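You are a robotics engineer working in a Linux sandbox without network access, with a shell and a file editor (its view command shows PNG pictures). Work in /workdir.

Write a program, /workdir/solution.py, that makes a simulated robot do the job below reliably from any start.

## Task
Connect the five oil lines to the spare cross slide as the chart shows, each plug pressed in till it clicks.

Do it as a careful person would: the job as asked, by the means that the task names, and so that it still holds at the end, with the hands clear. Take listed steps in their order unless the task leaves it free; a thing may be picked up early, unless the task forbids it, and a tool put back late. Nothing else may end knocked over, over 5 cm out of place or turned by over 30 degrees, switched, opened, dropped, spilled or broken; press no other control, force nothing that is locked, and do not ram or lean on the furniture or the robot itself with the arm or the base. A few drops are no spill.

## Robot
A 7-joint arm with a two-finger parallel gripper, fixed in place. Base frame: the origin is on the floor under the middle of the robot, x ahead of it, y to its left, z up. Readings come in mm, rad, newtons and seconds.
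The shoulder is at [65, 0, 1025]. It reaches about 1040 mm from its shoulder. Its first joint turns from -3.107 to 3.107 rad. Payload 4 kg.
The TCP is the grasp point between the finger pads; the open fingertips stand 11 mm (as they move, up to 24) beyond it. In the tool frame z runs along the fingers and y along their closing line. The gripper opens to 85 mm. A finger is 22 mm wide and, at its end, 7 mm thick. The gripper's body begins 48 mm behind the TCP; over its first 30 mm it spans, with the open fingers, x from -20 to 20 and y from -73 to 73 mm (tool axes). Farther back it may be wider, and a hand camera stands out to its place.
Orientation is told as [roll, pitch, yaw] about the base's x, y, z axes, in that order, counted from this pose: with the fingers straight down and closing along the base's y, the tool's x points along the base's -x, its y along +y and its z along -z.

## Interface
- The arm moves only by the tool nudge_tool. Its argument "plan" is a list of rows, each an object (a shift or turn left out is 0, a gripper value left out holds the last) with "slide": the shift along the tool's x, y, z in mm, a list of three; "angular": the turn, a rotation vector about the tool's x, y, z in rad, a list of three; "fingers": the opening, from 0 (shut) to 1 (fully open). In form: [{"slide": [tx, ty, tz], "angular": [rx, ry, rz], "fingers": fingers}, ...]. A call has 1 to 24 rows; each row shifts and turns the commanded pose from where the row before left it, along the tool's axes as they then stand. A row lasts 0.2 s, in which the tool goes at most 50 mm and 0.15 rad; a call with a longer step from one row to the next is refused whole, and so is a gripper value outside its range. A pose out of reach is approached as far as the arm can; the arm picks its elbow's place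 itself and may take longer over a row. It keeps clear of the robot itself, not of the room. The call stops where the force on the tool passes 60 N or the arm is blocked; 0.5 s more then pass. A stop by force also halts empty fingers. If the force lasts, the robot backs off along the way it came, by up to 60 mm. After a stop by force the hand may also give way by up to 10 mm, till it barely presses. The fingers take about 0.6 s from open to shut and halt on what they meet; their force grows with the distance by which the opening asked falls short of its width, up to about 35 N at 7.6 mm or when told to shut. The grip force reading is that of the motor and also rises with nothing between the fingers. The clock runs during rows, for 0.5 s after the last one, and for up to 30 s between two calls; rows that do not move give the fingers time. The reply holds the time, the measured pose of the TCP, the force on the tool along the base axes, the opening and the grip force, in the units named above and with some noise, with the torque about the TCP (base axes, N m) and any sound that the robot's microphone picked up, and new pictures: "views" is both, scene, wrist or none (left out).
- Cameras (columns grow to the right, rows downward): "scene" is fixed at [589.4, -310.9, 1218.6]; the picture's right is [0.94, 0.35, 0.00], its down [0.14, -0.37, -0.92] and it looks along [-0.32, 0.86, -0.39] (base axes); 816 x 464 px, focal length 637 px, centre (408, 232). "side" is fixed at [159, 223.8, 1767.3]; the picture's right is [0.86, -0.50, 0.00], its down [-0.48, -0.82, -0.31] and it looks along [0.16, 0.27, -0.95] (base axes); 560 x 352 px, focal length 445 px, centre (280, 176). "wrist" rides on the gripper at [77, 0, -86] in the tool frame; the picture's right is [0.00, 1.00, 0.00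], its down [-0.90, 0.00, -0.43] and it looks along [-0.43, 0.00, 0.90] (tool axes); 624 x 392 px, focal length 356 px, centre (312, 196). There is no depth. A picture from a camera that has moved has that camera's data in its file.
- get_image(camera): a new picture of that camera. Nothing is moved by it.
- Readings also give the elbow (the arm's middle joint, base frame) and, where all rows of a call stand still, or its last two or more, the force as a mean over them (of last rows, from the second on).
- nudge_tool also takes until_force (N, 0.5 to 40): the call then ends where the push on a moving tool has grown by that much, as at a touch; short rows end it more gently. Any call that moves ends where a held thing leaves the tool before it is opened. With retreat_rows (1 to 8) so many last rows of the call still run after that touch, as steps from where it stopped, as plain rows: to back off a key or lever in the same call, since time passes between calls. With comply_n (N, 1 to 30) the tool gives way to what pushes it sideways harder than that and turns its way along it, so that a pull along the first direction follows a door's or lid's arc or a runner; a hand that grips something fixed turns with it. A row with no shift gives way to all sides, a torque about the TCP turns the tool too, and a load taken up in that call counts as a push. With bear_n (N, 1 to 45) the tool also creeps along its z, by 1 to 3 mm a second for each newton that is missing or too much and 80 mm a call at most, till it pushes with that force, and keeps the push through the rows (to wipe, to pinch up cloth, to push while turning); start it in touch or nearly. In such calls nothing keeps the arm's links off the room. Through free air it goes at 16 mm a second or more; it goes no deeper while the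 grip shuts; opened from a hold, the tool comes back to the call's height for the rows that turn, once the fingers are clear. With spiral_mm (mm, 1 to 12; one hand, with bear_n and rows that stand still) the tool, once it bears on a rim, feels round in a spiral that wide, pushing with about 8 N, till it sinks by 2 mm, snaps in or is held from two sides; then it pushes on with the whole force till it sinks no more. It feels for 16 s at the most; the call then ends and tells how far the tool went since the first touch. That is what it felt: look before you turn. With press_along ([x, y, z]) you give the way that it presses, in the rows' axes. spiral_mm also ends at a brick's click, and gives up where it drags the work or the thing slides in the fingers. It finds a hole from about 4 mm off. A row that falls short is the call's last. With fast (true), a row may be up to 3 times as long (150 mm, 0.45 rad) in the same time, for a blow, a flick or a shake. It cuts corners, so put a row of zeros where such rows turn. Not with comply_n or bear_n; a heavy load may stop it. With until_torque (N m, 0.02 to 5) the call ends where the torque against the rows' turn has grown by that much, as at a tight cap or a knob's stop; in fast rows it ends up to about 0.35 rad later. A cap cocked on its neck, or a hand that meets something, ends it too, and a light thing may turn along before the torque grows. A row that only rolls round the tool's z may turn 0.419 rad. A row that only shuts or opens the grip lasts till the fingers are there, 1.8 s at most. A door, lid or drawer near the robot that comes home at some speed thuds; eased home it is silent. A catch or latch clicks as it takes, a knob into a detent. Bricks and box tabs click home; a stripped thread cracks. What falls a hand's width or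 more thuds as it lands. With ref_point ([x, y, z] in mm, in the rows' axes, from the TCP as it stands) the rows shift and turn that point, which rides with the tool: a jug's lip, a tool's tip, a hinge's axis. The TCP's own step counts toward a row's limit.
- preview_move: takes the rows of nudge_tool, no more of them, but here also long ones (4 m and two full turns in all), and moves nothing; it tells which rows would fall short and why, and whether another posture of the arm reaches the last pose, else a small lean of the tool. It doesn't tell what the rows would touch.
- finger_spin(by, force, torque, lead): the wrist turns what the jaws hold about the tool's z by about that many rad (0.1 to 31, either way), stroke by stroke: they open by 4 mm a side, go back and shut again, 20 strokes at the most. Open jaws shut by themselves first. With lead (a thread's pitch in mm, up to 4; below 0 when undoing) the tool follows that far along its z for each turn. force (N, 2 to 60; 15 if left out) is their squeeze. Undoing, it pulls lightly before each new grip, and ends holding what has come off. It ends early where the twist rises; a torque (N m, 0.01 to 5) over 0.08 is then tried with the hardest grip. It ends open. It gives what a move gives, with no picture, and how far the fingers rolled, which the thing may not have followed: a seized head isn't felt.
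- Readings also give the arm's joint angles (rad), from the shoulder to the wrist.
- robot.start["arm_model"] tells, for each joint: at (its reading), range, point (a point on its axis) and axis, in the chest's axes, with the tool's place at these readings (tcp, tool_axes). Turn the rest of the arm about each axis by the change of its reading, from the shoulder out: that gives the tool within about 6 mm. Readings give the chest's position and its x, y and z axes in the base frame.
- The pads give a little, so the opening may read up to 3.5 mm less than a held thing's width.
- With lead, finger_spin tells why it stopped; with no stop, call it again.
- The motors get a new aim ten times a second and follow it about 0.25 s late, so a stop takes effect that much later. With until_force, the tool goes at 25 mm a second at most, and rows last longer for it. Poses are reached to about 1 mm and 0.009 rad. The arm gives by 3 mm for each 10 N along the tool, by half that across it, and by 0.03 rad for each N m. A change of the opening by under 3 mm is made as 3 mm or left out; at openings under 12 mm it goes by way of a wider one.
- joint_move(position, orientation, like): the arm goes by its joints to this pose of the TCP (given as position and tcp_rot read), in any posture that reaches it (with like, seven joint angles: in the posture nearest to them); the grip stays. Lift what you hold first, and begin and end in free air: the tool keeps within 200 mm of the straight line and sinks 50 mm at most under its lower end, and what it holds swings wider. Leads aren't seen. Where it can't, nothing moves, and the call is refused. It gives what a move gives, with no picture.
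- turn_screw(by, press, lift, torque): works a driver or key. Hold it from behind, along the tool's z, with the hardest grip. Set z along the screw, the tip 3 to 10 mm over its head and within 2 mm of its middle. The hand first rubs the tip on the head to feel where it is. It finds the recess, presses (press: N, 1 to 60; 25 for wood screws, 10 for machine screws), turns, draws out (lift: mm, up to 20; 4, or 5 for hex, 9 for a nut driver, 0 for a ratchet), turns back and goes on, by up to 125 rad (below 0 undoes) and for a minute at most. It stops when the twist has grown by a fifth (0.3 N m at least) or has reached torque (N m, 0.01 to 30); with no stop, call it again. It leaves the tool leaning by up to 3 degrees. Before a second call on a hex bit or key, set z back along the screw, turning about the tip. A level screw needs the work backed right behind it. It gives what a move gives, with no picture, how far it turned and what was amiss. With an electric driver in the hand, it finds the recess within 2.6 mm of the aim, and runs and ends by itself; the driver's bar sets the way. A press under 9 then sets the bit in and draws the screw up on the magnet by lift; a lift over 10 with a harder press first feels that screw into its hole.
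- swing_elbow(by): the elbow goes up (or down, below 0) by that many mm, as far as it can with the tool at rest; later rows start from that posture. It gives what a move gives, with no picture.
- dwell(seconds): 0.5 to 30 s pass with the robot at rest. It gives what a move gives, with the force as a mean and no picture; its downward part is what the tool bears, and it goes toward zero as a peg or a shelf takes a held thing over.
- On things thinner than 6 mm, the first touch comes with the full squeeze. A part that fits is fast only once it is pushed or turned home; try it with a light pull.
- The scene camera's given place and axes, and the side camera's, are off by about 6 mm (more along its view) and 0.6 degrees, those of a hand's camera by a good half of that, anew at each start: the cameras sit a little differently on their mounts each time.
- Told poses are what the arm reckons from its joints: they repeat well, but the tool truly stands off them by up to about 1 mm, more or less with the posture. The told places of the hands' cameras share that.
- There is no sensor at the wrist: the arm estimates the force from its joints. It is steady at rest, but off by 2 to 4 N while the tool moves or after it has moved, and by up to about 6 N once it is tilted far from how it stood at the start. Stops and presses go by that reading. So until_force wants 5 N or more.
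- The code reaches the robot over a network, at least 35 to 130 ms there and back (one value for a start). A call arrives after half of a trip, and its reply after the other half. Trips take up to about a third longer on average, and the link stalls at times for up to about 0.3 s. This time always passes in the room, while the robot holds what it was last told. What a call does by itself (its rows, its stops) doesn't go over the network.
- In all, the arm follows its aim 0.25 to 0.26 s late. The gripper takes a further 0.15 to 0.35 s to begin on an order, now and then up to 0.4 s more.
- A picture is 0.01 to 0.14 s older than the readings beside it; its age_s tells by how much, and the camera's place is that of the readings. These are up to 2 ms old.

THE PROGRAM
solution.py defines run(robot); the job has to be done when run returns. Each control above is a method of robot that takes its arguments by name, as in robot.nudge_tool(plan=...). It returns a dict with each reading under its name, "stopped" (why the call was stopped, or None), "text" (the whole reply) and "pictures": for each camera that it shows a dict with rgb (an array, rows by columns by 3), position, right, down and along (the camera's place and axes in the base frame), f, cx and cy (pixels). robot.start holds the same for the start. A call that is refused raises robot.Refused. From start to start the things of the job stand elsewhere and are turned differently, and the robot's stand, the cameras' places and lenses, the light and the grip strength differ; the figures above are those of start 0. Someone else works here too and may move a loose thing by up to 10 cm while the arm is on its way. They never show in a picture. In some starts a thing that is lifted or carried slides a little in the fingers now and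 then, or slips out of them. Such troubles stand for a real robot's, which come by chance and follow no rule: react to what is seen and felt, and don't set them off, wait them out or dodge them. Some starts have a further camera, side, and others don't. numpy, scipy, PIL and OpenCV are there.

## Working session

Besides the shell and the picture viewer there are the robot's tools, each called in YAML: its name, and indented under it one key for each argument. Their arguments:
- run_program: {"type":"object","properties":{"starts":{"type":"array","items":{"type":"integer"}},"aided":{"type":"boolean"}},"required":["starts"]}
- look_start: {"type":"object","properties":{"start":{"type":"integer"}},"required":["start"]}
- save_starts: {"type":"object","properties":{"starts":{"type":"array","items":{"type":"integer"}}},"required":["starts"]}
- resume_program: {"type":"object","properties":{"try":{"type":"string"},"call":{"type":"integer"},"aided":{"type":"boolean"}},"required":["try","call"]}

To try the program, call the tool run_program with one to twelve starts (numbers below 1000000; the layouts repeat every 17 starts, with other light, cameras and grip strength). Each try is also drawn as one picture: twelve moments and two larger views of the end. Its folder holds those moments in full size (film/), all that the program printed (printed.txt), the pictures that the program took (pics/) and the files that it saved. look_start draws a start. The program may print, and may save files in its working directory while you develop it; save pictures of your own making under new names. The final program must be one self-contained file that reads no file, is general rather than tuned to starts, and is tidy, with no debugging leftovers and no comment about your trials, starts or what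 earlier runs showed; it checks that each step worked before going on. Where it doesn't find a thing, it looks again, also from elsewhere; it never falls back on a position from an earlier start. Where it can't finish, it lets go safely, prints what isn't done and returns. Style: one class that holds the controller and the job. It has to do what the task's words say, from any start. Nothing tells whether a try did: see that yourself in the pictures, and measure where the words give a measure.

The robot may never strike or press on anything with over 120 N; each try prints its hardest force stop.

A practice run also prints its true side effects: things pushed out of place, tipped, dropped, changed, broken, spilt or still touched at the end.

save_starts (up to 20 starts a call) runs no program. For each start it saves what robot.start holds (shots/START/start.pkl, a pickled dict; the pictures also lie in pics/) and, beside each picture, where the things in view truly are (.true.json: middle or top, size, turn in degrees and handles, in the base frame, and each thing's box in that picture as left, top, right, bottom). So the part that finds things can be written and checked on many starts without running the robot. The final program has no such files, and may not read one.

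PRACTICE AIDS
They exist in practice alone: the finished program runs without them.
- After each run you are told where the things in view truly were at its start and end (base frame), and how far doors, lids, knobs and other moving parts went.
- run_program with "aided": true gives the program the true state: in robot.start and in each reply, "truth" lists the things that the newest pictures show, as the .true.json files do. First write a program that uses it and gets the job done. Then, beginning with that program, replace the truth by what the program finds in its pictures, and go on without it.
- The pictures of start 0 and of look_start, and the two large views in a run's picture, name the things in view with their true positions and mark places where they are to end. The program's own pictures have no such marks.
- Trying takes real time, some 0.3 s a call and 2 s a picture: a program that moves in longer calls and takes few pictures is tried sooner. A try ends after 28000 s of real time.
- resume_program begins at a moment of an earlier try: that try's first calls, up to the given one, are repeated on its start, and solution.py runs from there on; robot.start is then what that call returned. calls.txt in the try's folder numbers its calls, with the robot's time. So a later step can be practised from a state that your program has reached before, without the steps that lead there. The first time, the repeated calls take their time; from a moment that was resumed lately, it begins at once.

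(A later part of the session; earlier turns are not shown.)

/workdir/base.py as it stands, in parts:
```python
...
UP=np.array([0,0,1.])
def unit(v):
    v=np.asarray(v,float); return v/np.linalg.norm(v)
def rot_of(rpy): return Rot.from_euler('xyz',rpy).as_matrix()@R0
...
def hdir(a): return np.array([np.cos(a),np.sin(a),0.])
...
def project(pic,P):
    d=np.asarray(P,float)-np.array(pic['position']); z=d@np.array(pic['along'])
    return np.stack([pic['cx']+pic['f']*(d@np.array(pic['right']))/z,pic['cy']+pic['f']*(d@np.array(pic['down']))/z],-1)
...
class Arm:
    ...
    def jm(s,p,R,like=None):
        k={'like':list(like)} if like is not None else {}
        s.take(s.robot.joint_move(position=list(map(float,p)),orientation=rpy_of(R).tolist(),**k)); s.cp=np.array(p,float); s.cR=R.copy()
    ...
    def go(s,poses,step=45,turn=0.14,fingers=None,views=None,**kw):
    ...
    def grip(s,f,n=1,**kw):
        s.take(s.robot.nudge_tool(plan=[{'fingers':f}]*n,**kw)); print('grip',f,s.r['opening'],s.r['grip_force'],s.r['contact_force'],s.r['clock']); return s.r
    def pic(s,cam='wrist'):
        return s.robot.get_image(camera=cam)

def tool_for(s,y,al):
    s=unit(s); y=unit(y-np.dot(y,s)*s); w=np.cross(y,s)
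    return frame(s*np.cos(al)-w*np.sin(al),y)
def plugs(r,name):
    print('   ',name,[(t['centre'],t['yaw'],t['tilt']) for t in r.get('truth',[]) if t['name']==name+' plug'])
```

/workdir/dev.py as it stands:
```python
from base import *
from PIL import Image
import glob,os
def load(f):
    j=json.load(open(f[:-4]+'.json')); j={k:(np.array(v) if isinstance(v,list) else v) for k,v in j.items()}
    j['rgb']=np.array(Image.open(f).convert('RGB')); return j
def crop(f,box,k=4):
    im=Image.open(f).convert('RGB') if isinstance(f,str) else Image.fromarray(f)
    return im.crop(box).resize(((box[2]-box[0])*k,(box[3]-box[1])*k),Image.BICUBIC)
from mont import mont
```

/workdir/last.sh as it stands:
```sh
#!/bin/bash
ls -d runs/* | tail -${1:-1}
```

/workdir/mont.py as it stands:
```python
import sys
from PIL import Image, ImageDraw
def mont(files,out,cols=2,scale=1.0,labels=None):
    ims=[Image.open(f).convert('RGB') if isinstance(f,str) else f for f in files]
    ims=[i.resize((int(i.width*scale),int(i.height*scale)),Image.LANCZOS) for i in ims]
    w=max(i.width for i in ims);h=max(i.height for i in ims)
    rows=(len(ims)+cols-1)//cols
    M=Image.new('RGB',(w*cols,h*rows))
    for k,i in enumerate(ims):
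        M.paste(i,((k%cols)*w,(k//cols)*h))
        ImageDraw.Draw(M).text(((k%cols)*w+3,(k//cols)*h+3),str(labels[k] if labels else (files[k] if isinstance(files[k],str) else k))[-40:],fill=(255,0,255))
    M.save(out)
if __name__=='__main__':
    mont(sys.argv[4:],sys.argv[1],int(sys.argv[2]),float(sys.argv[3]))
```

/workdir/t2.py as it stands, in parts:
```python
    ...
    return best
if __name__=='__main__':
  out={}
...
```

resume_program:
  try: "runs/004_start0"
  call: 10
  aided: true

```text
start 0: the program ran to its end; ended at 107 s after 76 calls; force stops 0; side effects: ol yellow line e is still touched; picture: runs/007_start0/film.png
truly, at the start (base frame, mm): red oil line middle [562.0, 384.0, 743.0]; red plug middle [600.0, 473.0, 748.0], turned -35.0 degrees; red plug middle [633.0, 450.0, 748.0], turned -35.0 degrees; blue oil line middle [251.0, 707.0, 743.0]; blue plug middle [325.0, 769.0, 748.0], turned -62.0 degrees; blue plug middle [344.0, 734.0, 748.0], turned -62.0 degrees; yellow oil line middle [421.0, 263.0, 743.0]; yellow plug middle [495.0, 325.0, 748.0], turned -62.0 degrees; yellow plug middle [513.0, 290.0, 748.0], turned -62.0 degrees; green oil line middle [44.0, 646.0, 743.0]; green plug middle [61.0, 742.0, 748.0], turned -22.0 degrees; green plug middle [98.0, 727.0, 748.0], turned -22.0 degrees; white oil line middle [149.0, 749.0, 743.0]; white plug middle [204.0, 832.0, 748.0], turned -57.0 degrees; white plug middle [226.0, 798.0, 748.0], turned -57.0 degrees
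truly, at the end (base frame, mm): red oil line middle [562.0, 384.0, 743.0]; red plug middle [600.0, 473.0, 748.0], turned -35.0 degrees; red plug middle [633.0, 450.0, 748.0], turned -35.0 degrees; blue oil line middle [251.0, 707.0, 743.0]; blue plug middle [325.0, 769.0, 748.0], turned -62.0 degrees; blue plug middle [344.0, 734.0, 748.0], turned -62.0 degrees; yellow oil line middle [334.0, 526.0, 796.0]; yellow plug middle [413.0, 469.0, 758.0], turned -44.0 degrees; yellow plug middle [360.0, 461.0, 817.0], turned -113.0 degrees; green oil line middle [44.0, 646.0, 743.0]; green plug middle [61.0, 742.0, 748.0], turned -22.0 degrees; green plug middle [98.0, 727.0, 748.0], turned -22.0 degrees; white oil line middle [149.0, 749.0, 743.0]; white plug middle [204.0, 832.0, 748.0], turned -57.0 degrees; white plug middle [226.0, 798.0, 748.0], turned -57.0 degrees; oil line chart middle [590.0, 713.0, 873.0], turned -44.0 degrees
0 0 0.1,0.1 | 0.5,0.2,-8.2 F4 | 0.9,0.2,-8.5 F8 | 1.1,0.1,-8.6 F13 | 1.3,0.4,-8.8 F18
-0.7 0 -1.1,0.2 | -0.1,0.3,-7.7 F4 | 0.4,0.4,-8.2 F9 | 0.7,0.3,-8.2 F14 | 0.8,0.2,-8.3 F19
0.7 0 0.5,-0.1 | 1.1,-0.0,-9.4 F3 | 1.2,0.1,-11.2 F6
0 0.7 -0.1,0.6 | 0.1,0.6,-8.0 F6 | 0.3,0.6,-8.1 F11 | 1.0,0.8,-8.6 F16 | 1.1,0.8,-8.7 F21
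0 -0.7 -0.4,-0.5 | 1.0,-0.0,-10.2 F4 | 1.1,0.1,-10.9 F7 | 1.1,-0.1,-14.6 F6
-1.5 0 -1.6,0.5 | -1.5,0.1,-7.0 F10 | -1.3,0.1,-7.1 F15 | -1.3,0.1,-7.2 F20 | -1.1,0.4,-7.4 F25
1.5 0 1.1,0.3 | 1.1,0.2,-10.6 F6 | 1.1,0.4,-11.7 F9
0 1.5 0.1,1.8 | 0.6,1.7,-7.8 F9 | 0.6,1.8,-7.8 F14 | 0.7,1.7,-7.9 F19 | 0.8,1.5,-8.0 F24
0 -1.5 0.4,-0.7 | 0.6,-0.1,-11.1 F4
-2.5 0 -1.5,-0.1 | -0.9,0.5,-7.8 F10 | -0.4,0.5,-8.6 F14 | -0.3,0.6,-8.7 F21 | -1.5,1.1,-9.2 F25
2.5 0 1.3,0.2 | 1.8,0.2,-8.4 F10 | 1.8,0.3,-8.5 F15 | 2.0,0.3,-8.5 F20 | 1.3,0.4,-8.9 F25
0 2.5 0.6,2.5 | 0.8,2.8,-8.7 F13 | 0.5,2.8,-8.9 F18 | -1.6,2.9,-9.6 F22 | -4.2,2.8,-11.1 F24
0 -2.5 0.4,-2.3 | 0.6,-2.1,-10.8 F9 | 0.4,-2.1,-10.8 F14 | -0.6,-1.8,-11.4 F18
0 3.5 -0.1,3.8 | 0.1,3.9,-11.8 F9
0 -3.5 -0.3,-3.5 | -0.2,-3.3,-11.7 F10
    yellow [([413.0, 469.0, 758.0], -44.0, 90), ([360.0, 461.0, 817.0], -113.0, 28)]
```

```bash
cd /workdir
cat > hack.py <<'E'
HUE={'red':0,'yellow':50,'green':135,'blue':218}
def lying(pic,colour,c,z=748,half=70):
    g=np.mgrid[-half:half:0.5,-half:half:0.5]; P=np.stack([c[0]+g[0],c[1]+g[1],0*g[0]+z+2],-1)
    uv=(project(pic,P)-.5).astype(np.float32); im=cv2.remap(pic['rgb'],uv[...,0],uv[...,1],cv2.INTER_LINEAR)
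    h=cv2.cvtColor(im.astype(np.float32)/255,cv2.COLOR_RGB2HSV)
    if colour=='white': m=(h[...,2]>0.6)&(h[...,1]<0.2)
    else: m=(abs((h[...,0]-HUE[colour]+180)%360-180)<(8 if colour=='yellow' else 25))&(h[...,1]>(0.68 if colour=='blue' else 0.5))
    m=m.astype(np.uint8); b=cv2.morphologyEx(m,cv2.MORPH_OPEN,cv2.getStructuringElement(2,(21,21)))
    n,lab,st,cc=cv2.connectedComponentsWithStats(b); k=1+np.argmin(np.hypot(*(cc[1:]-2*half).T))
    Q=P[lab==k][:,:2]; c=Q.mean(0); s=np.linalg.svd(Q-c,full_matrices=False)[2][0]
    d=P[(m>0)&(b==0)][:,:2]-c; a=d@s; l=abs(d@[-s[1],s[0]])
    if ((a>27)&(a<40)&(l<8)).sum()>((a<-27)&(a>-40)&(l<8)).sum(): s=-s
    return np.array([*c,z]),np.array([*s,0])
PORTS={'1':(-72,0),'2':(-36,0),'3':(0,0),'4':(36,0),'5':(72,0),'A':(-95,80),'B':(-52,130),'C':(0,80),'D':(52,130),'E':(95,80)}
CT=np.column_stack([[0,1,0],[-0.902,0,-0.4318],[-0.4318,0,0.902]])
def campose(target,look,y,dist):
    look=unit(look); y=unit(y-np.dot(y,look)*look); R=np.column_stack([y,np.cross(look,y),look])@CT.T
    return target-dist*look-R@np.array([77,0,-86.]),R
def tool_at(az,pitch,al):
    # stem heading az, pitch below horizontal
    s=hdir(az)*np.cos(pitch)-UP*np.sin(pitch); return tool_for(s,np.cross(hdir(az),UP),al)
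def hold(al): return np.array([-11,0,24.3])+6.5*np.array([np.cos(al),0,-np.sin(al)])
def pick(A,P,az,al):
    R=tool_at(az,0,al); T=P-R@hold(al)
    A.go([(T+[0,0,70],R)],fingers=0.38); A.go([(T+[0,0,6],R)],step=20); A.go([(T,R)],step=3,until_force=8); A.grip(0)
    A.go([(T+[0,0,30],R)],step=15)
def carry(A,way,al):
    # way: list of (P,az,pitch); interpolated
    poses=[]
    for (P,a,b),(Q,c,d) in zip(way,way[1:]):
        n=int(np.ceil(max(np.linalg.norm(Q-P)/22,abs(c-a)/.09,abs(d-b)/.09,1)))
        for t in np.arange(1,n+1)/n:
            R=tool_at(a+(c-a)*t,b+(d-b)*t,al); poses.append((P+(Q-P)*t-R@hold(al),R))
    A.go(poses)
def insert(A,S,al):
    R=A.cR; T=S+27*UP-R@hold(al); w=unit(R[:,2]*[1,1,0]); y=R[:,1]
    for dw,dy in [(0,0),(-1.2,0),(1.2,0),(0,1.2),(0,-1.2),(-1.2,1.2),(-1.2,-1.2),(1.2,1.2),(1.2,-1.2),(-2.4,0),(2.4,0),(0,2.4),(0,-2.4)]:
        q=T+dw*w+dy*y; A.go([(q+3*UP,R)],step=5); A.go([(q-7*UP,R)],step=2); e=A.p-T
        print('  tap',dw,dy,'->',round(e@w,1),round(e@y,1),round(e[2],1),A.r['contact_force'][2])
        if e[2]<-3: break
    else: raise RuntimeError('no hole')
    q=np.array([A.p[0],A.p[1],q[2]-7])
    for k in range(12):
        q=q-3*UP; A.go([(q,R)],step=1.5)
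        if A.r.get('heard'): break
    print('  in',(A.p-T).round(1),A.r['contact_force'])
    A.go([(A.p+0,R)],step=5); A.grip(0.33); A.go([(A.p-60*R[:,2],R)],step=20)
def truth(A,colour): return [np.array(t['centre']) for t in A.r['truth'] if t['name']==colour+' plug']
E
cat > e4.py <<'E'
QUIET=True
def run(robot):
    A=Arm(robot); D=np.radians
    O=np.array([363.2,462.5,789]); u=unit([0.7088,-0.7054,0]); v=np.cross(UP,u)
    port=lambda n:O+PORTS[n][0]*u+PORTS[n][1]*v
    al=D(40); P=np.array([513,290,748.])-2.5*hdir(D(28)); R=tool_at(D(28),0,al)
    A.jm(P+[0,0,150],R,[0.5,0.5,0,2.2,0,-0.3,0])
    pick(A,P,D(28),al)
    carry(A,[(P+30*UP,D(28),0),(P+110*UP,D(-10),D(45)),(port('E')+70*UP,D(-45),D(90)),(port('E')+35*UP,D(-45),D(90))],al)
    A.pic('scene')
    insert(A,port('E'),al)
    A.go([(A.p+60*UP,A.cR)]); A.go([campose(port('E')+50*u-60*v,-UP,u,260)],views='both',fingers=1); plugs(A.r,'yellow')
    c=min(truth(A,'yellow'),key=lambda p:p[2]); P,s=lying(A.r['pictures']['wrist'],'yellow',c,c[2]); print(P,np.degrees(np.arctan2(s[1],s[0])))
E
cat base.py hack.py e4.py > solution.py
```

```text
(no output)
```

run_program:
  starts: [0]
  aided: true

```text
start 0: the program crashed; ended at 34 s after 20 calls; force stops 0; side effects: none; picture: runs/008_start0/film.png
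truly, at the start (base frame, mm): red oil line middle [562.0, 384.0, 743.0]; red plug middle [600.0, 473.0, 748.0], turned -35.0 degrees; red plug middle [633.0, 450.0, 748.0], turned -35.0 degrees; blue oil line middle [251.0, 707.0, 743.0]; blue plug middle [325.0, 769.0, 748.0], turned -62.0 degrees; blue plug middle [344.0, 734.0, 748.0], turned -62.0 degrees; yellow oil line middle [421.0, 263.0, 743.0]; yellow plug middle [495.0, 325.0, 748.0], turned -62.0 degrees; yellow plug middle [513.0, 290.0, 748.0], turned -62.0 degrees; green oil line middle [44.0, 646.0, 743.0]; green plug middle [61.0, 742.0, 748.0], turned -22.0 degrees; green plug middle [98.0, 727.0, 748.0], turned -22.0 degrees; white oil line middle [149.0, 749.0, 743.0]; white plug middle [204.0, 832.0, 748.0], turned -57.0 degrees; white plug middle [226.0, 798.0, 748.0], turned -57.0 degrees
truly, at the end (base frame, mm): red oil line middle [562.0, 384.0, 743.0]; red plug middle [600.0, 473.0, 748.0], turned -35.0 degrees; red plug middle [633.0, 450.0, 748.0], turned -35.0 degrees; blue oil line middle [251.0, 707.0, 743.0]; blue plug middle [325.0, 769.0, 748.0], turned -62.0 degrees; blue plug middle [344.0, 734.0, 748.0], turned -62.0 degrees; yellow oil line middle [404.0, 280.0, 743.0]; yellow plug middle [489.0, 331.0, 748.0], turned -69.0 degrees; yellow plug middle [496.0, 295.0, 748.0], turned -67.0 degrees; green oil line middle [44.0, 646.0, 743.0]; green plug middle [61.0, 742.0, 748.0], turned -22.0 degrees; green plug middle [98.0, 727.0, 748.0], turned -22.0 degrees; white oil line middle [149.0, 749.0, 743.0]; white plug middle [204.0, 832.0, 748.0], turned -57.0 degrees; white plug middle [226.0, 798.0, 748.0], turned -57.0 degrees; oil line chart middle [590.0, 713.0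, 873.0], turned -44.0 degrees
grip 0 18.5 34.6 [-0.1, -0.1, -1.4] 11.6
HEARD thud
STOP stopped in row 9: the held thing left the tool; the commande
  tap 0 0 -> -0.7 0.4 -6.3 0.8
Traceback (most recent call last):
  File "solution.py", line 126, in run
    insert(A,port('E'),al)
    ~~~~~~^^^^^^^^^^^^^^^^
  File "solution.py", line 111, in insert
    q=q-3*UP; A.go([(q,R)],step=1.5)
              ~~~~^^^^^^^^^^^^^^^^^^
  File "solution.py", line 56, in go
    if np.linalg.norm(s.p-q)>12 and not s.r['stopped']: raise RuntimeError(s.r['text'][-500:])
                                                        ^^^^^^^^^^^^^^^^^^^^^^^^^^^^^^^^^^^^^^
RuntimeError: clock: 33.8
position: [488.0, 451.5, 815.3]
tcp_rot: [-0.002, 0.178, 3.042]
contact_force: [-4.8, -4.7, 17.9]
wrist_torque: [-0.15, 0.22, 0.25]
opening: 0.0
grip_force: 24.6
joint angles: [1.232, 0.972, 0.723, 1.278, -0.539, 0.977, -0.611]
elbow: [182.9, 327.9, 1257.9]
joints allow a turn about the tool's z of: [2.793, -4.538]
chest position: [-0.3, -0.3, 1024.9]
chest axes: [[1.0, 0.0, 0.0004], [0.0, 1.0, 0.0004], [-0.0004, -0.0004, 1.0]]
```

```bash
cd /workdir; d=$(./last.sh); python3 - <<E
from dev import *
w=sorted(glob.glob('$d/pics/*wrist.png')); s=sorted(glob.glob('$d/pics/*scene.png'))
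mont([crop(s[-2],(330,150,642,420),1),crop(s[-1],(330,150,642,420),1),Image.open(w[-1]).resize((430,270))],'tmp/m1.png',3,1.3)
E
```

```text
(no output)
```

View /workdir/tmp/m1.png

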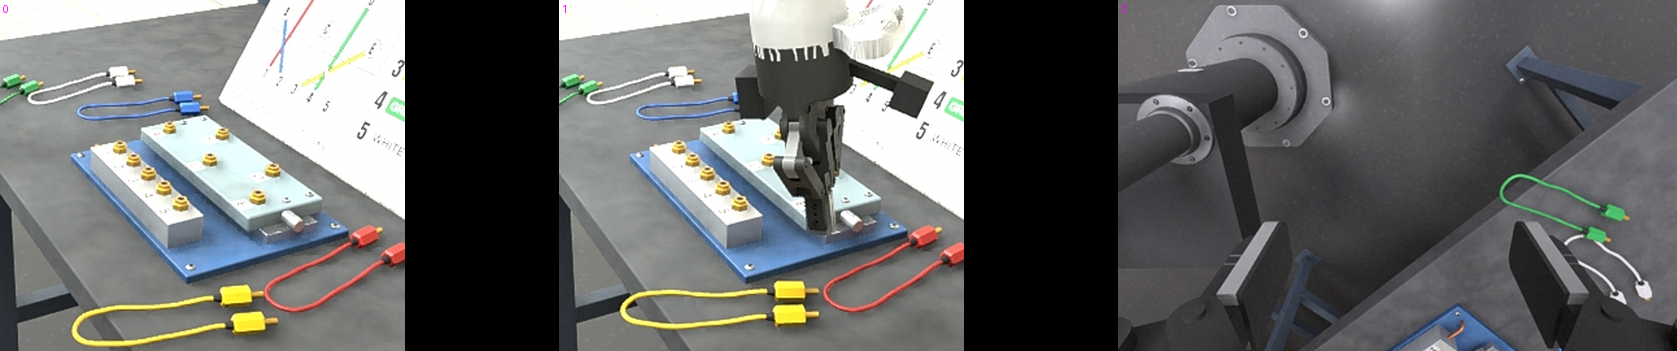

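```bash
cd /workdir; python3 - <<'E'
s=open('hack.py').read()
s=s.replace("    A.go(poses)\n","    return not A.go(poses)['stopped']\n")
s+='''
def second(A,colour,c):
    u=hdir(np.radians(-45))
    A.go([(A.p+60*UP,A.cR)]); A.go([campose(c,-UP,u,260)],views='wrist',fingers=1); plugs(A.r,colour)
    c=min(truth(A,colour),key=lambda p:np.linalg.norm(p-c)); P,s=lying(A.r['pictures']['wrist'],colour,c,c[2]); az=np.arctan2(s[1],s[0]); print(P.round(1),np.degrees(az).round(1))
    return c-2.5*s,az
'''
open('hack.py','w').write(s)
E
cat > e4.py <<'E'
QUIET=True
def run(robot):
    A=Arm(robot); D=np.radians
    O=np.array([363.2,462.5,789]); u=unit([0.7088,-0.7054,0]); v=np.cross(UP,u)
    port=lambda n:O+PORTS[n][0]*u+PORTS[n][1]*v
    al=D(42); az=D(28); P=np.array([513,290,748.])-2.5*hdir(az); R=tool_at(az,0,al)
    A.jm(P+[0,0,120],R,[0.5,0.5,0,2.2,0,-0.3,0])
    for k in range(3):
        pick(A,P,az,al)
        if carry(A,[(P+30*UP,az,0),(P+110*UP,D(-10),D(45)),(port('E')+70*UP,D(-45),D(90)),(port('E')+35*UP,D(-45),D(90))],al): break
        P,az=second(A,'yellow',P)
    A.pic('scene')
    insert(A,port('E'),al)
    second(A,'yellow',port('E')+70*u-70*v-40*UP); A.pic('scene')
E
cat base.py hack.py e4.py > solution.py
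cat > show.py <<'E'
from dev import *
import sys
d=sorted(glob.glob('runs/*'))[-1] if len(sys.argv)<2 or sys.argv[1]=='-' else glob.glob(f'runs/{int(sys.argv[1]):03d}_*')[0]
w=sorted(glob.glob(d+'/pics/*wrist.png')); s=sorted(glob.glob(d+'/pics/*scene.png')); ims=[]
for a in sys.argv[2:]:
    if a[0]=='s': ims.append(crop(s[int(a[1:])],(330,150,690,420),2).resize((520,390),Image.LANCZOS))
    if a[0]=='w': ims.append(Image.open(w[int(a[1:])]).resize((520,327),Image.LANCZOS))
mont(ims,'tmp/m1.png',3,1,sys.argv[2:])
E
```

```text
(no output)
```

run_program:
  starts: [0]
  aided: true

```text
start 0: the program crashed; ended at 54 s after 34 calls; force stops 0; side effects: ol yellow line e is still touched; picture: runs/009_start0/film.png
truly, at the start (base frame, mm): red oil line middle [562.0, 384.0, 743.0]; red plug middle [600.0, 473.0, 748.0], turned -35.0 degrees; red plug middle [633.0, 450.0, 748.0], turned -35.0 degrees; blue oil line middle [251.0, 707.0, 743.0]; blue plug middle [325.0, 769.0, 748.0], turned -62.0 degrees; blue plug middle [344.0, 734.0, 748.0], turned -62.0 degrees; yellow oil line middle [421.0, 263.0, 743.0]; yellow plug middle [495.0, 325.0, 748.0], turned -62.0 degrees; yellow plug middle [513.0, 290.0, 748.0], turned -62.0 degrees; green oil line middle [44.0, 646.0, 743.0]; green plug middle [61.0, 742.0, 748.0], turned -22.0 degrees; green plug middle [98.0, 727.0, 748.0], turned -22.0 degrees; white oil line middle [149.0, 749.0, 743.0]; white plug middle [204.0, 832.0, 748.0], turned -57.0 degrees; white plug middle [226.0, 798.0, 748.0], turned -57.0 degrees
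truly, at the end (base frame, mm): red oil line middle [562.0, 384.0, 743.0]; red plug middle [600.0, 473.0, 748.0], turned -35.0 degrees; red plug middle [633.0, 450.0, 748.0], turned -35.0 degrees; blue oil line middle [251.0, 707.0, 743.0]; blue plug middle [325.0, 769.0, 748.0], turned -62.0 degrees; blue plug middle [344.0, 734.0, 748.0], turned -62.0 degrees; yellow oil line middle [465.0, 480.0, 814.0]; yellow plug middle [494.0, 379.0, 755.0], turned -45.0 degrees; yellow plug middle [488.0, 455.0, 815.0], turned -105.0 degrees; green oil line middle [44.0, 646.0, 743.0]; green plug middle [61.0, 742.0, 748.0], turned -22.0 degrees; green plug middle [98.0, 727.0, 748.0], turned -22.0 degrees; white oil line middle [149.0, 749.0, 743.0]; white plug middle [204.0, 832.0, 748.0], turned -57.0 degrees; white plug middle [226.0, 798.0, 748.0], turned -57.0 degrees; oil line chart middle [590.0, 713.0, 873.0], turned -44.0 degrees
grip 0 18.5 34.9 [0.0, -0.2, -1.5] 11.7
  tap 0 0 -> -0.0 -0.0 -0.2 10.1
  tap -1.2 0 -> -0.2 0.1 -2.7 7.2
  tap 1.2 0 -> 0.8 -0.3 0.6 13.1
  tap 0 1.2 -> -0.1 0.5 -2.5 7.3
  tap 0 -1.2 -> 0.2 -1.2 1.0 11.4
  tap -1.2 1.2 -> -0.0 0.5 -2.6 6.8
  tap -1.2 -1.2 -> -0.6 -0.7 0.5 11.0
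  tap 1.2 1.2 -> 1.9 1.1 1.4 12.6
  tap 1.2 -1.2 -> 2.2 -1.1 1.4 11.6
  tap -2.4 0 -> 0.0 0.3 -2.7 7.4
  tap 2.4 0 -> 3.3 -0.2 1.4 12.0
  tap 0 2.4 -> 1.4 2.4 1.4 12.9
  tap 0 -2.4 -> 1.4 -2.8 1.3 11.3
Traceback (most recent call last):
  File "solution.py", line 134, in run
    insert(A,port('E'),al)
    ~~~~~~^^^^^^^^^^^^^^^^
  File "solution.py", line 108, in insert
    else: raise RuntimeError('no hole')
          ^^^^^^^^^^^^^^^^^^^^^^^^^^^^^
RuntimeError: no hole
```

```bash
cd /workdir; python3 show.py - s-2 s-1 w-1
```

```text
(no output)
```

View /workdir/tmp/m1.png

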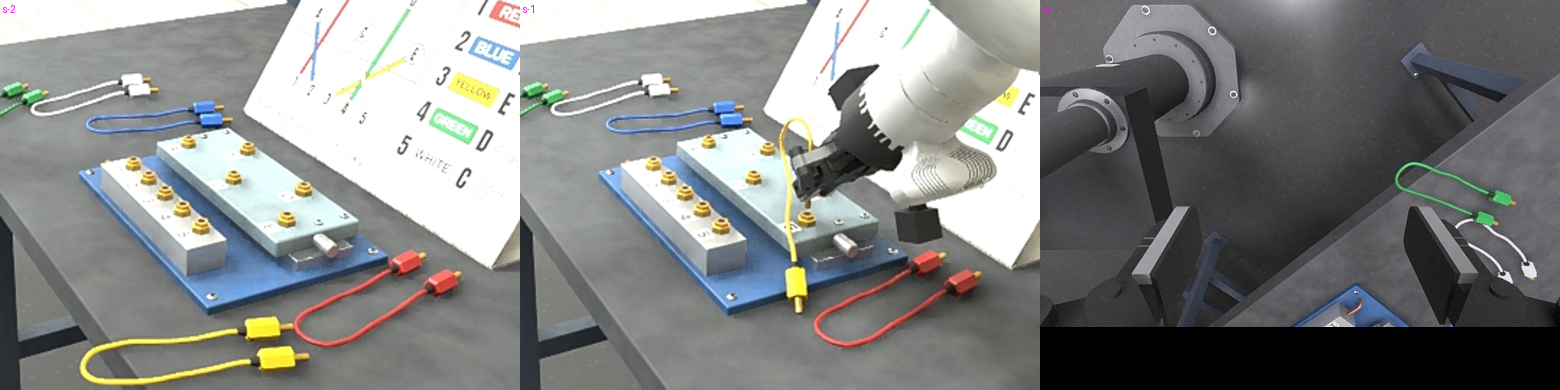

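```bash
cd /workdir; sed -i 's/if e\[2\]<-3: break/if e[2]<-1.5 and A.r["contact_force"][2]<9: break/' hack.py; head -9 runs/009_start0/calls.txt | tr '\n' ';'; cat > e5.py <<'E'
QUIET=True
def run(robot):
    A=Arm(robot); D=np.radians
    O=np.array([363.2,462.5,789]); u=unit([0.7088,-0.7054,0]); v=np.cross(UP,u)
    port=lambda n:O+PORTS[n][0]*u+PORTS[n][1]*v
    al=D(42); A.cR=A.R
    insert(A,port('E')+.6*u+.3*v,al)
    A.pic('scene')
    second(A,'yellow',port('E')+70*u-70*v-40*UP); A.pic('scene')
E
cat base.py hack.py e5.py > solution.py
```

```text
1 6.4 s joint_move;2 7.9 s nudge_tool;3 9.2 s nudge_tool;4 10.2 s nudge_tool;5 11.7 s nudge_tool;6 12.6 s nudge_tool;7 17.5 s nudge_tool;8 17.6 s get_image;9 18.4 s nudge_tool;
```

resume_program:
  try: "runs/009_start0"
  call: 8
  aided: true

```text
start 0: the program crashed; ended at 31 s after 11 calls; force stops 0; side effects: ol yellow line e is still touched; picture: runs/010_start0/film.png
truly, at the start (base frame, mm): red oil line middle [562.0, 384.0, 743.0]; red plug middle [600.0, 473.0, 748.0], turned -35.0 degrees; red plug middle [633.0, 450.0, 748.0], turned -35.0 degrees; blue oil line middle [251.0, 707.0, 743.0]; blue plug middle [325.0, 769.0, 748.0], turned -62.0 degrees; blue plug middle [344.0, 734.0, 748.0], turned -62.0 degrees; yellow oil line middle [421.0, 263.0, 743.0]; yellow plug middle [495.0, 325.0, 748.0], turned -62.0 degrees; yellow plug middle [513.0, 290.0, 748.0], turned -62.0 degrees; green oil line middle [44.0, 646.0, 743.0]; green plug middle [61.0, 742.0, 748.0], turned -22.0 degrees; green plug middle [98.0, 727.0, 748.0], turned -22.0 degrees; white oil line middle [149.0, 749.0, 743.0]; white plug middle [204.0, 832.0, 748.0], turned -57.0 degrees; white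 plug middle [226.0, 798.0, 748.0], turned -57.0 degrees
truly, at the end (base frame, mm): red oil line middle [562.0, 384.0, 743.0]; red plug middle [600.0, 473.0, 748.0], turned -35.0 degrees; red plug middle [633.0, 450.0, 748.0], turned -35.0 degrees; blue oil line middle [251.0, 707.0, 743.0]; blue plug middle [325.0, 769.0, 748.0], turned -62.0 degrees; blue plug middle [344.0, 734.0, 748.0], turned -62.0 degrees; yellow oil line middle [465.0, 478.0, 812.0]; yellow plug middle [494.0, 379.0, 755.0], turned -45.0 degrees; yellow plug middle [487.0, 452.0, 805.0], turned -104.0 degrees; green oil line middle [44.0, 646.0, 743.0]; green plug middle [61.0, 742.0, 748.0], turned -22.0 degrees; green plug middle [98.0, 727.0, 748.0], turned -22.0 degrees; white oil line middle [149.0, 749.0, 743.0]; white plug middle [204.0, 832.0, 748.0], turned -57.0 degrees; white plug middle [226.0, 798.0, 748.0], turned -57.0 degrees; oil line chart middle [590.0, 713.0, 873.0], turned -44.0 degrees
  tap 0 0 -> 0.3 0.2 -0.1 10.1
  tap -1.2 0 -> -1.6 -0.3 1.6 12.5
  tap 1.2 0 -> 0.4 0.3 -2.9 7.7
Traceback (most recent call last):
  File "solution.py", line 128, in run
    insert(A,port('E')+.6*u+.3*v,al)
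    ~~~~~~^^^^^^^^^^^^^^^^^^^^^^^^^^
  File "solution.py", line 111, in insert
    q=q-3*UP; A.go([(q,R)],step=1.5)
              ~~~~^^^^^^^^^^^^^^^^^^
  File "solution.py", line 56, in go
    if np.linalg.norm(s.p-q)>12 and not s.r['stopped']: raise RuntimeError(s.r['text'][-500:])
                                                        ^^^^^^^^^^^^^^^^^^^^^^^^^^^^^^^^^^^^^^
RuntimeError: clock: 30.9
position: [500.3, 439.4, 818.5]
tcp_rot: [-0.002, -0.749, 2.365]
contact_force: [-4.4, -6.4, 21.5]
wrist_torque: [0.14, -0.21, 0.24]
opening: 18.5
grip_force: 34.7
joint angles: [0.581, 1.157, 0.325, 0.941, -0.974, 1.524, -0.887]
elbow: [386.2, 207.1, 1192.0]
joints allow a turn about the tool's z of: [2.269, -4.712]
chest position: [-0.3, -0.3, 1024.9]
chest axes: [[1.0, 0.0, 0.0004], [0.0, 1.0, 0.0004], [-0.0004, -0.0004, 1.0]]
```

```bash
cd /workdir; python3 show.py - s-2 s-1 w-1
```

```text
Traceback (most recent call last):
  File "/workdir/show.py", line 6, in <module>
    if a[0]=='s': ims.append(crop(s[int(a[1:])],(330,150,690,420),2).resize((520,390),Image.LANCZOS))
                                  ~^^^^^^^^^^^^
IndexError: list index out of range
```

View /workdir/tmp/m1.png

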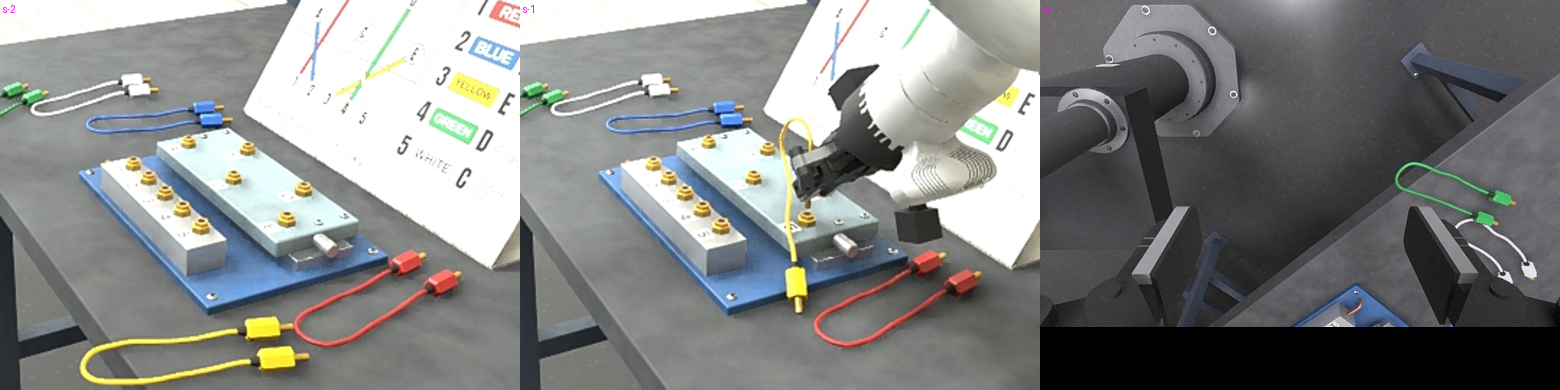

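```bash
cd /workdir
sed -i 's/if np.linalg.norm(s.p-q)>12 and not/if np.linalg.norm(s.p-q)>12+0.8*np.linalg.norm(s.r["contact_force"]) and not/' base.py; cat base.py hack.py e5.py > solution.py
```

```text
(no output)
```

resume_program:
  try: "runs/009_start0"
  call: 8
  aided: true

```text
start 0: the program ran to its end; ended at 40 s after 19 calls; force stops 0; side effects: none; picture: runs/011_start0/film.png
truly, at the start (base frame, mm): red oil line middle [562.0, 384.0, 743.0]; red plug middle [600.0, 473.0, 748.0], turned -35.0 degrees; red plug middle [633.0, 450.0, 748.0], turned -35.0 degrees; blue oil line middle [251.0, 707.0, 743.0]; blue plug middle [325.0, 769.0, 748.0], turned -62.0 degrees; blue plug middle [344.0, 734.0, 748.0], turned -62.0 degrees; yellow oil line middle [421.0, 263.0, 743.0]; yellow plug middle [495.0, 325.0, 748.0], turned -62.0 degrees; yellow plug middle [513.0, 290.0, 748.0], turned -62.0 degrees; green oil line middle [44.0, 646.0, 743.0]; green plug middle [61.0, 742.0, 748.0], turned -22.0 degrees; green plug middle [98.0, 727.0, 748.0], turned -22.0 degrees; white oil line middle [149.0, 749.0, 743.0]; white plug middle [204.0, 832.0, 748.0], turned -57.0 degrees; white plug middle [226.0, 798.0, 748.0], turned -57.0 degrees
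truly, at the end (base frame, mm): red oil line middle [562.0, 384.0, 743.0]; red plug middle [600.0, 473.0, 748.0], turned -35.0 degrees; red plug middle [633.0, 450.0, 748.0], turned -35.0 degrees; blue oil line middle [251.0, 707.0, 743.0]; blue plug middle [325.0, 769.0, 748.0], turned -62.0 degrees; blue plug middle [344.0, 734.0, 748.0], turned -62.0 degrees; yellow oil line middle [465.0, 479.0, 809.0]; yellow plug middle [494.0, 379.0, 755.0], turned -45.0 degrees; yellow plug middle [487.0, 452.0, 801.0], turned -105.0 degrees; green oil line middle [44.0, 646.0, 743.0]; green plug middle [61.0, 742.0, 748.0], turned -22.0 degrees; green plug middle [98.0, 727.0, 748.0], turned -22.0 degrees; white oil line middle [149.0, 749.0, 743.0]; white plug middle [204.0, 832.0, 748.0], turned -57.0 degrees; white plug middle [226.0, 798.0, 748.0], turned -57.0 degrees; oil line chart middle [590.0, 713.0, 873.0], turned -44.0 degrees
  tap 0 0 -> 0.3 0.2 -0.1 10.1
  tap -1.2 0 -> -1.6 -0.3 1.6 12.5
  tap 1.2 0 -> 0.4 0.3 -2.9 7.7
HEARD snap
  in [ -0.4   0.1 -13.2] [-3.5, -5.4, 18.6]
grip 0.33 27.9 0.0 [-0.6, 0.2, 0.6] 34.3
    yellow [([494.0, 379.0, 755.0], -45.0, 57), ([487.0, 452.0, 801.0], -105.0, 1)]
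[494.9 380.1 755. ] -76.2
```

```bash
cd /workdir; python3 show.py - s-2 s-1 w-1
```

```text
(no output)
```

View /workdir/tmp/m1.png

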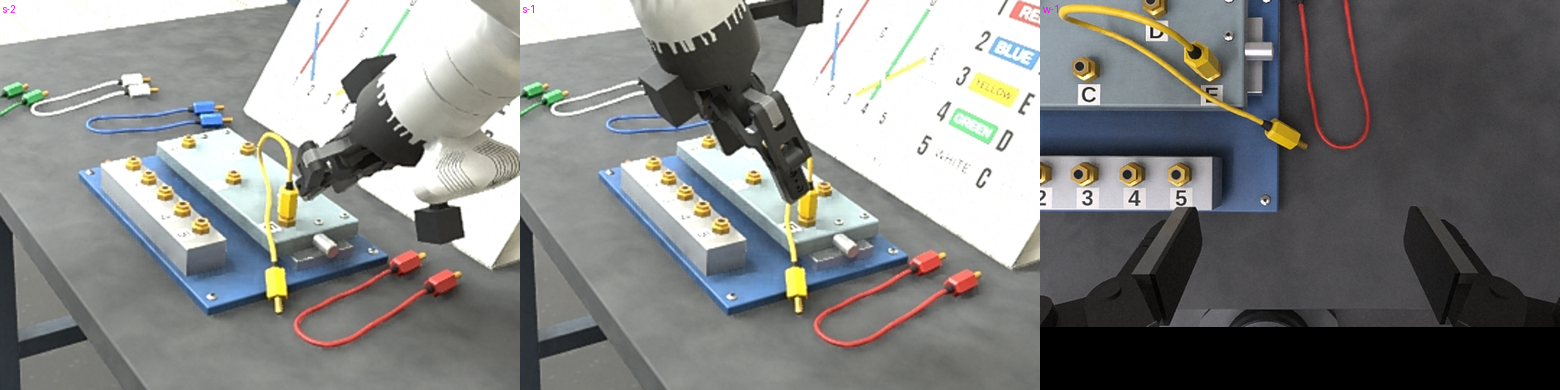

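```bash
cd /workdir; cat > e5.py <<'E'
QUIET=True
def run(robot):
    A=Arm(robot); D=np.radians
    O=np.array([363.2,462.5,789]); u=unit([0.7088,-0.7054,0]); v=np.cross(UP,u)
    port=lambda n:O+PORTS[n][0]*u+PORTS[n][1]*v
    al=D(40); az=D(-76); pt=D(33); R=tool_at(az,pt,al); s=hdir(az)*np.cos(pt)-UP*np.sin(pt); P=np.array([494,379,755.])-2.5*s
    T=P-R@hold(al)
    A.go([(T+90*UP,R)],fingers=0.38); A.go([(T+6*UP,R)],step=20); A.go([(T,R)],step=3,until_force=8,views='wrist'); A.grip(0)
    A.go([(T+30*UP,R)],step=15)
    carry(A,[(P+30*UP,az,pt),(port('5')+60*UP+10*u,D(-85),D(70)),(port('3')+50*UP,D(-90),D(90)),(port('3')+35*UP,D(-90),D(90))],al)
    A.pic('scene'); A.pic()
    insert(A,port('3'),al)
    A.pic('scene')
    A.go([(A.p+100*UP,A.cR)]); A.go([campose(port('C')-10*v,-UP,u,330)],views='both',fingers=1); plugs(A.r,'yellow')
    print([t for t in A.r['truth'] if t['name']=='yellow oil line'])
E
cat base.py hack.py e5.py > solution.py; tail -1 runs/011_start0/calls.txt
```

```text
27 40.1 s get_image
```

resume_program:
  try: "runs/011_start0"
  call: 26
  aided: true

```text
start 0: the program ran to its end; ended at 69 s after 21 calls; force stops 0; side effects: none; picture: runs/012_start0/film.png
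truly, at the start (base frame, mm): red oil line middle [562.0, 384.0, 743.0]; red plug middle [600.0, 473.0, 748.0], turned -35.0 degrees; red plug middle [633.0, 450.0, 748.0], turned -35.0 degrees; blue oil line middle [251.0, 707.0, 743.0]; blue plug middle [325.0, 769.0, 748.0], turned -62.0 degrees; blue plug middle [344.0, 734.0, 748.0], turned -62.0 degrees; yellow oil line middle [421.0, 263.0, 743.0]; yellow plug middle [495.0, 325.0, 748.0], turned -62.0 degrees; yellow plug middle [513.0, 290.0, 748.0], turned -62.0 degrees; green oil line middle [44.0, 646.0, 743.0]; green plug middle [61.0, 742.0, 748.0], turned -22.0 degrees; green plug middle [98.0, 727.0, 748.0], turned -22.0 degrees; white oil line middle [149.0, 749.0, 743.0]; white plug middle [204.0, 832.0, 748.0], turned -57.0 degrees; white plug middle [226.0, 798.0, 748.0], turned -57.0 degrees
truly, at the end (base frame, mm): red oil line middle [562.0, 384.0, 743.0]; red plug middle [600.0, 473.0, 748.0], turned -35.0 degrees; red plug middle [633.0, 450.0, 748.0], turned -35.0 degrees; blue oil line middle [251.0, 707.0, 743.0]; blue plug middle [325.0, 769.0, 748.0], turned -62.0 degrees; blue plug middle [344.0, 734.0, 748.0], turned -62.0 degrees; yellow oil line middle [423.0, 475.0, 884.0]; yellow plug middle [363.0, 463.0, 801.0], turned -59.0 degrees; yellow plug middle [487.0, 452.0, 801.0], turned -105.0 degrees; green oil line middle [44.0, 646.0, 743.0]; green plug middle [61.0, 742.0, 748.0], turned -22.0 degrees; green plug middle [98.0, 727.0, 748.0], turned -22.0 degrees; white oil line middle [149.0, 749.0, 743.0]; white plug middle [204.0, 832.0, 748.0], turned -57.0 degrees; white plug middle [226.0, 798.0, 748.0], turned -57.0 degrees; oil line chart middle [590.0, 713.0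, 873.0], turned -44.0 degrees
grip 0 16.0 34.5 [0.3, -0.7, 0.1] 47.6
  tap 0 0 -> 1.3 -0.3 -4.7 3.7
HEARD snap
  in [  0.3   1.2 -13.9] [-2.0, -2.6, 15.0]
grip 0.33 27.5 0.0 [-0.3, -0.2, -0.7] 61.7
    yellow [([363.0, 463.0, 801.0], -59.0, 1), ([487.0, 452.0, 801.0], -105.0, 0)]
[{'name': 'yellow oil line', 'centre': [423.0, 475.0, 884.0], 'corners': [[487.0, 452.0, 828.0], [487.0, 452.0, 823.0], [396.0, 498.0, 896.0], [363.0, 463.0, 824.0]], 'top_z': 937.0}]
```

```bash
cd /workdir; python3 show.py - w-3 s-3 w-2 s-2 s-1 w-1
```

```text
(no output)
```

View /workdir/tmp/m1.png

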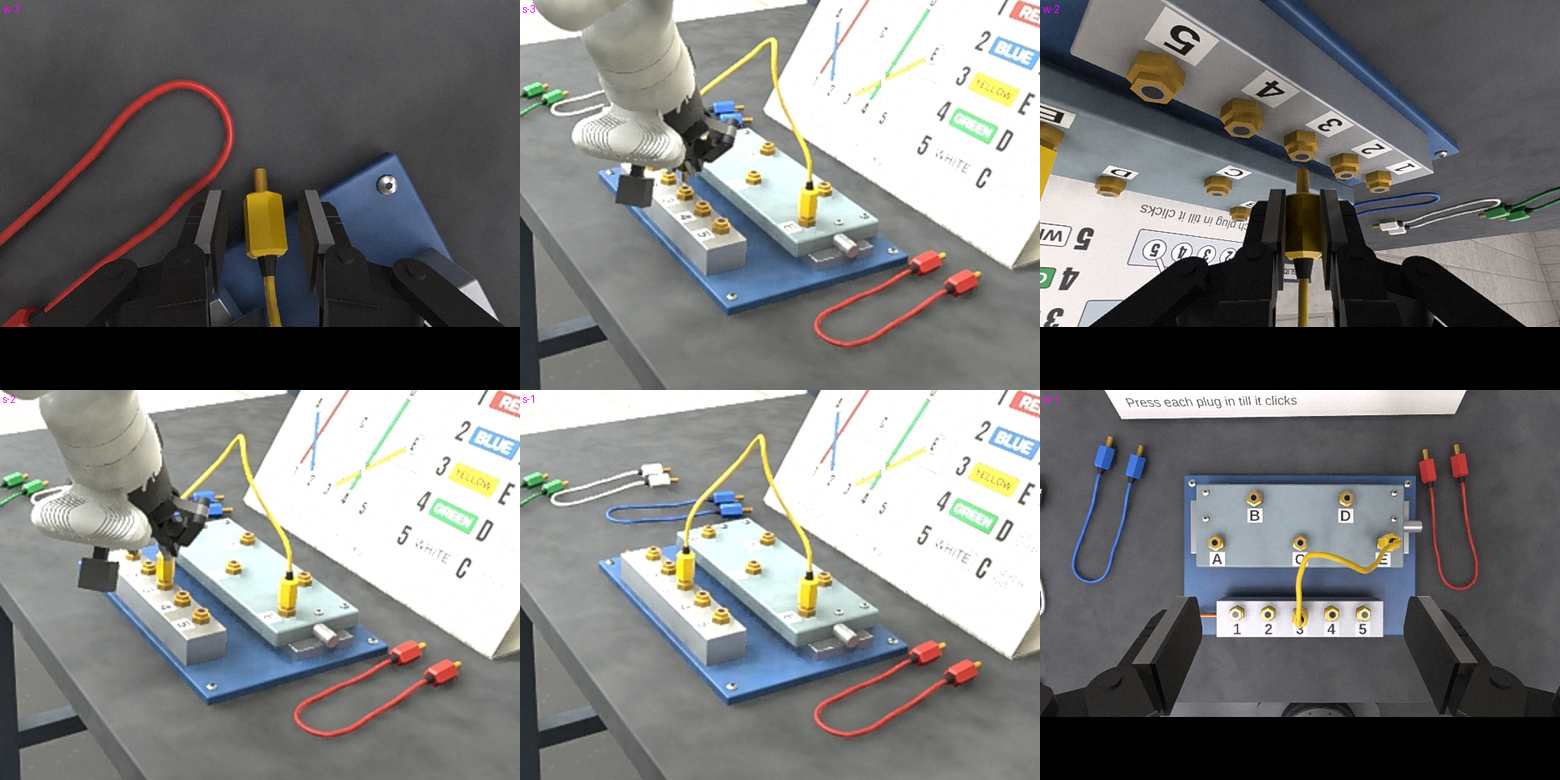

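```bash
cd /workdir
cat > t3.py <<'E'
from dev import *
def rect(pic,o,ex,ey,rx,ry,k=3,grid=20):
    X,Y=np.meshgrid(np.arange(rx[0],rx[1],1/k),np.arange(ry[0],ry[1],1/k))
    uv=(project(pic,o+X[...,None]*ex+Y[...,None]*ey)-.5).astype(np.float32)
    im=cv2.remap(pic['rgb'],uv[...,0],uv[...,1],cv2.INTER_CUBIC); im=(255*(im/255.)**0.6).astype(np.uint8)
    for x in range(-(-rx[0]//grid)*grid,rx[1],grid):
        c=int((x-rx[0])*k); im[::4,c]=(255,0,0) if x else (0,255,0); cv2.putText(im,str(x),(c+1,10),0,.33,(255,0,255))
    for y in range(-(-ry[0]//grid)*grid,ry[1],grid):
        c=int((y-ry[0])*k); im[c,::4]=(255,0,0) if y else (0,255,0); cv2.putText(im,str(y),(1,c+10),0,.33,(255,0,255))
    return Image.fromarray(im)
if __name__=='__main__':
    ims=[]
    d=pickle.load(open('shots/6/start.pkl','rb')); R=rot_of(d['tcp_rot']); p=np.array(d['position'])
    ims.append(rect(d['pictures']['scene'],p,R[:,0],R[:,2],(-90,130),(-220,30),2.6))
    d=pickle.load(open('shots/2/start.pkl','rb')); R=rot_of(d['tcp_rot']); p=np.array(d['position'])
    ims.append(rect(d['pictures']['scene'],p,R[:,1],R[:,2],(-100,100),(-220,30),2.6))
    R=tool_for(-UP,hdir(np.radians(-135)),np.radians(45)); p=np.array([502.5,284.4,926.5])
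    pic=load('runs/004_start0/pics/010_scene.png') if os.path.exists('runs/004_start0/pics/010_scene.png') else None
    ims.append(rect(pic,p,R[:,0],R[:,2],(-90,130),(-260,30),2.25))
    mont(ims,'tmp/m1.png',3)
E
python3 t3.py
```

```text
(no output)
```

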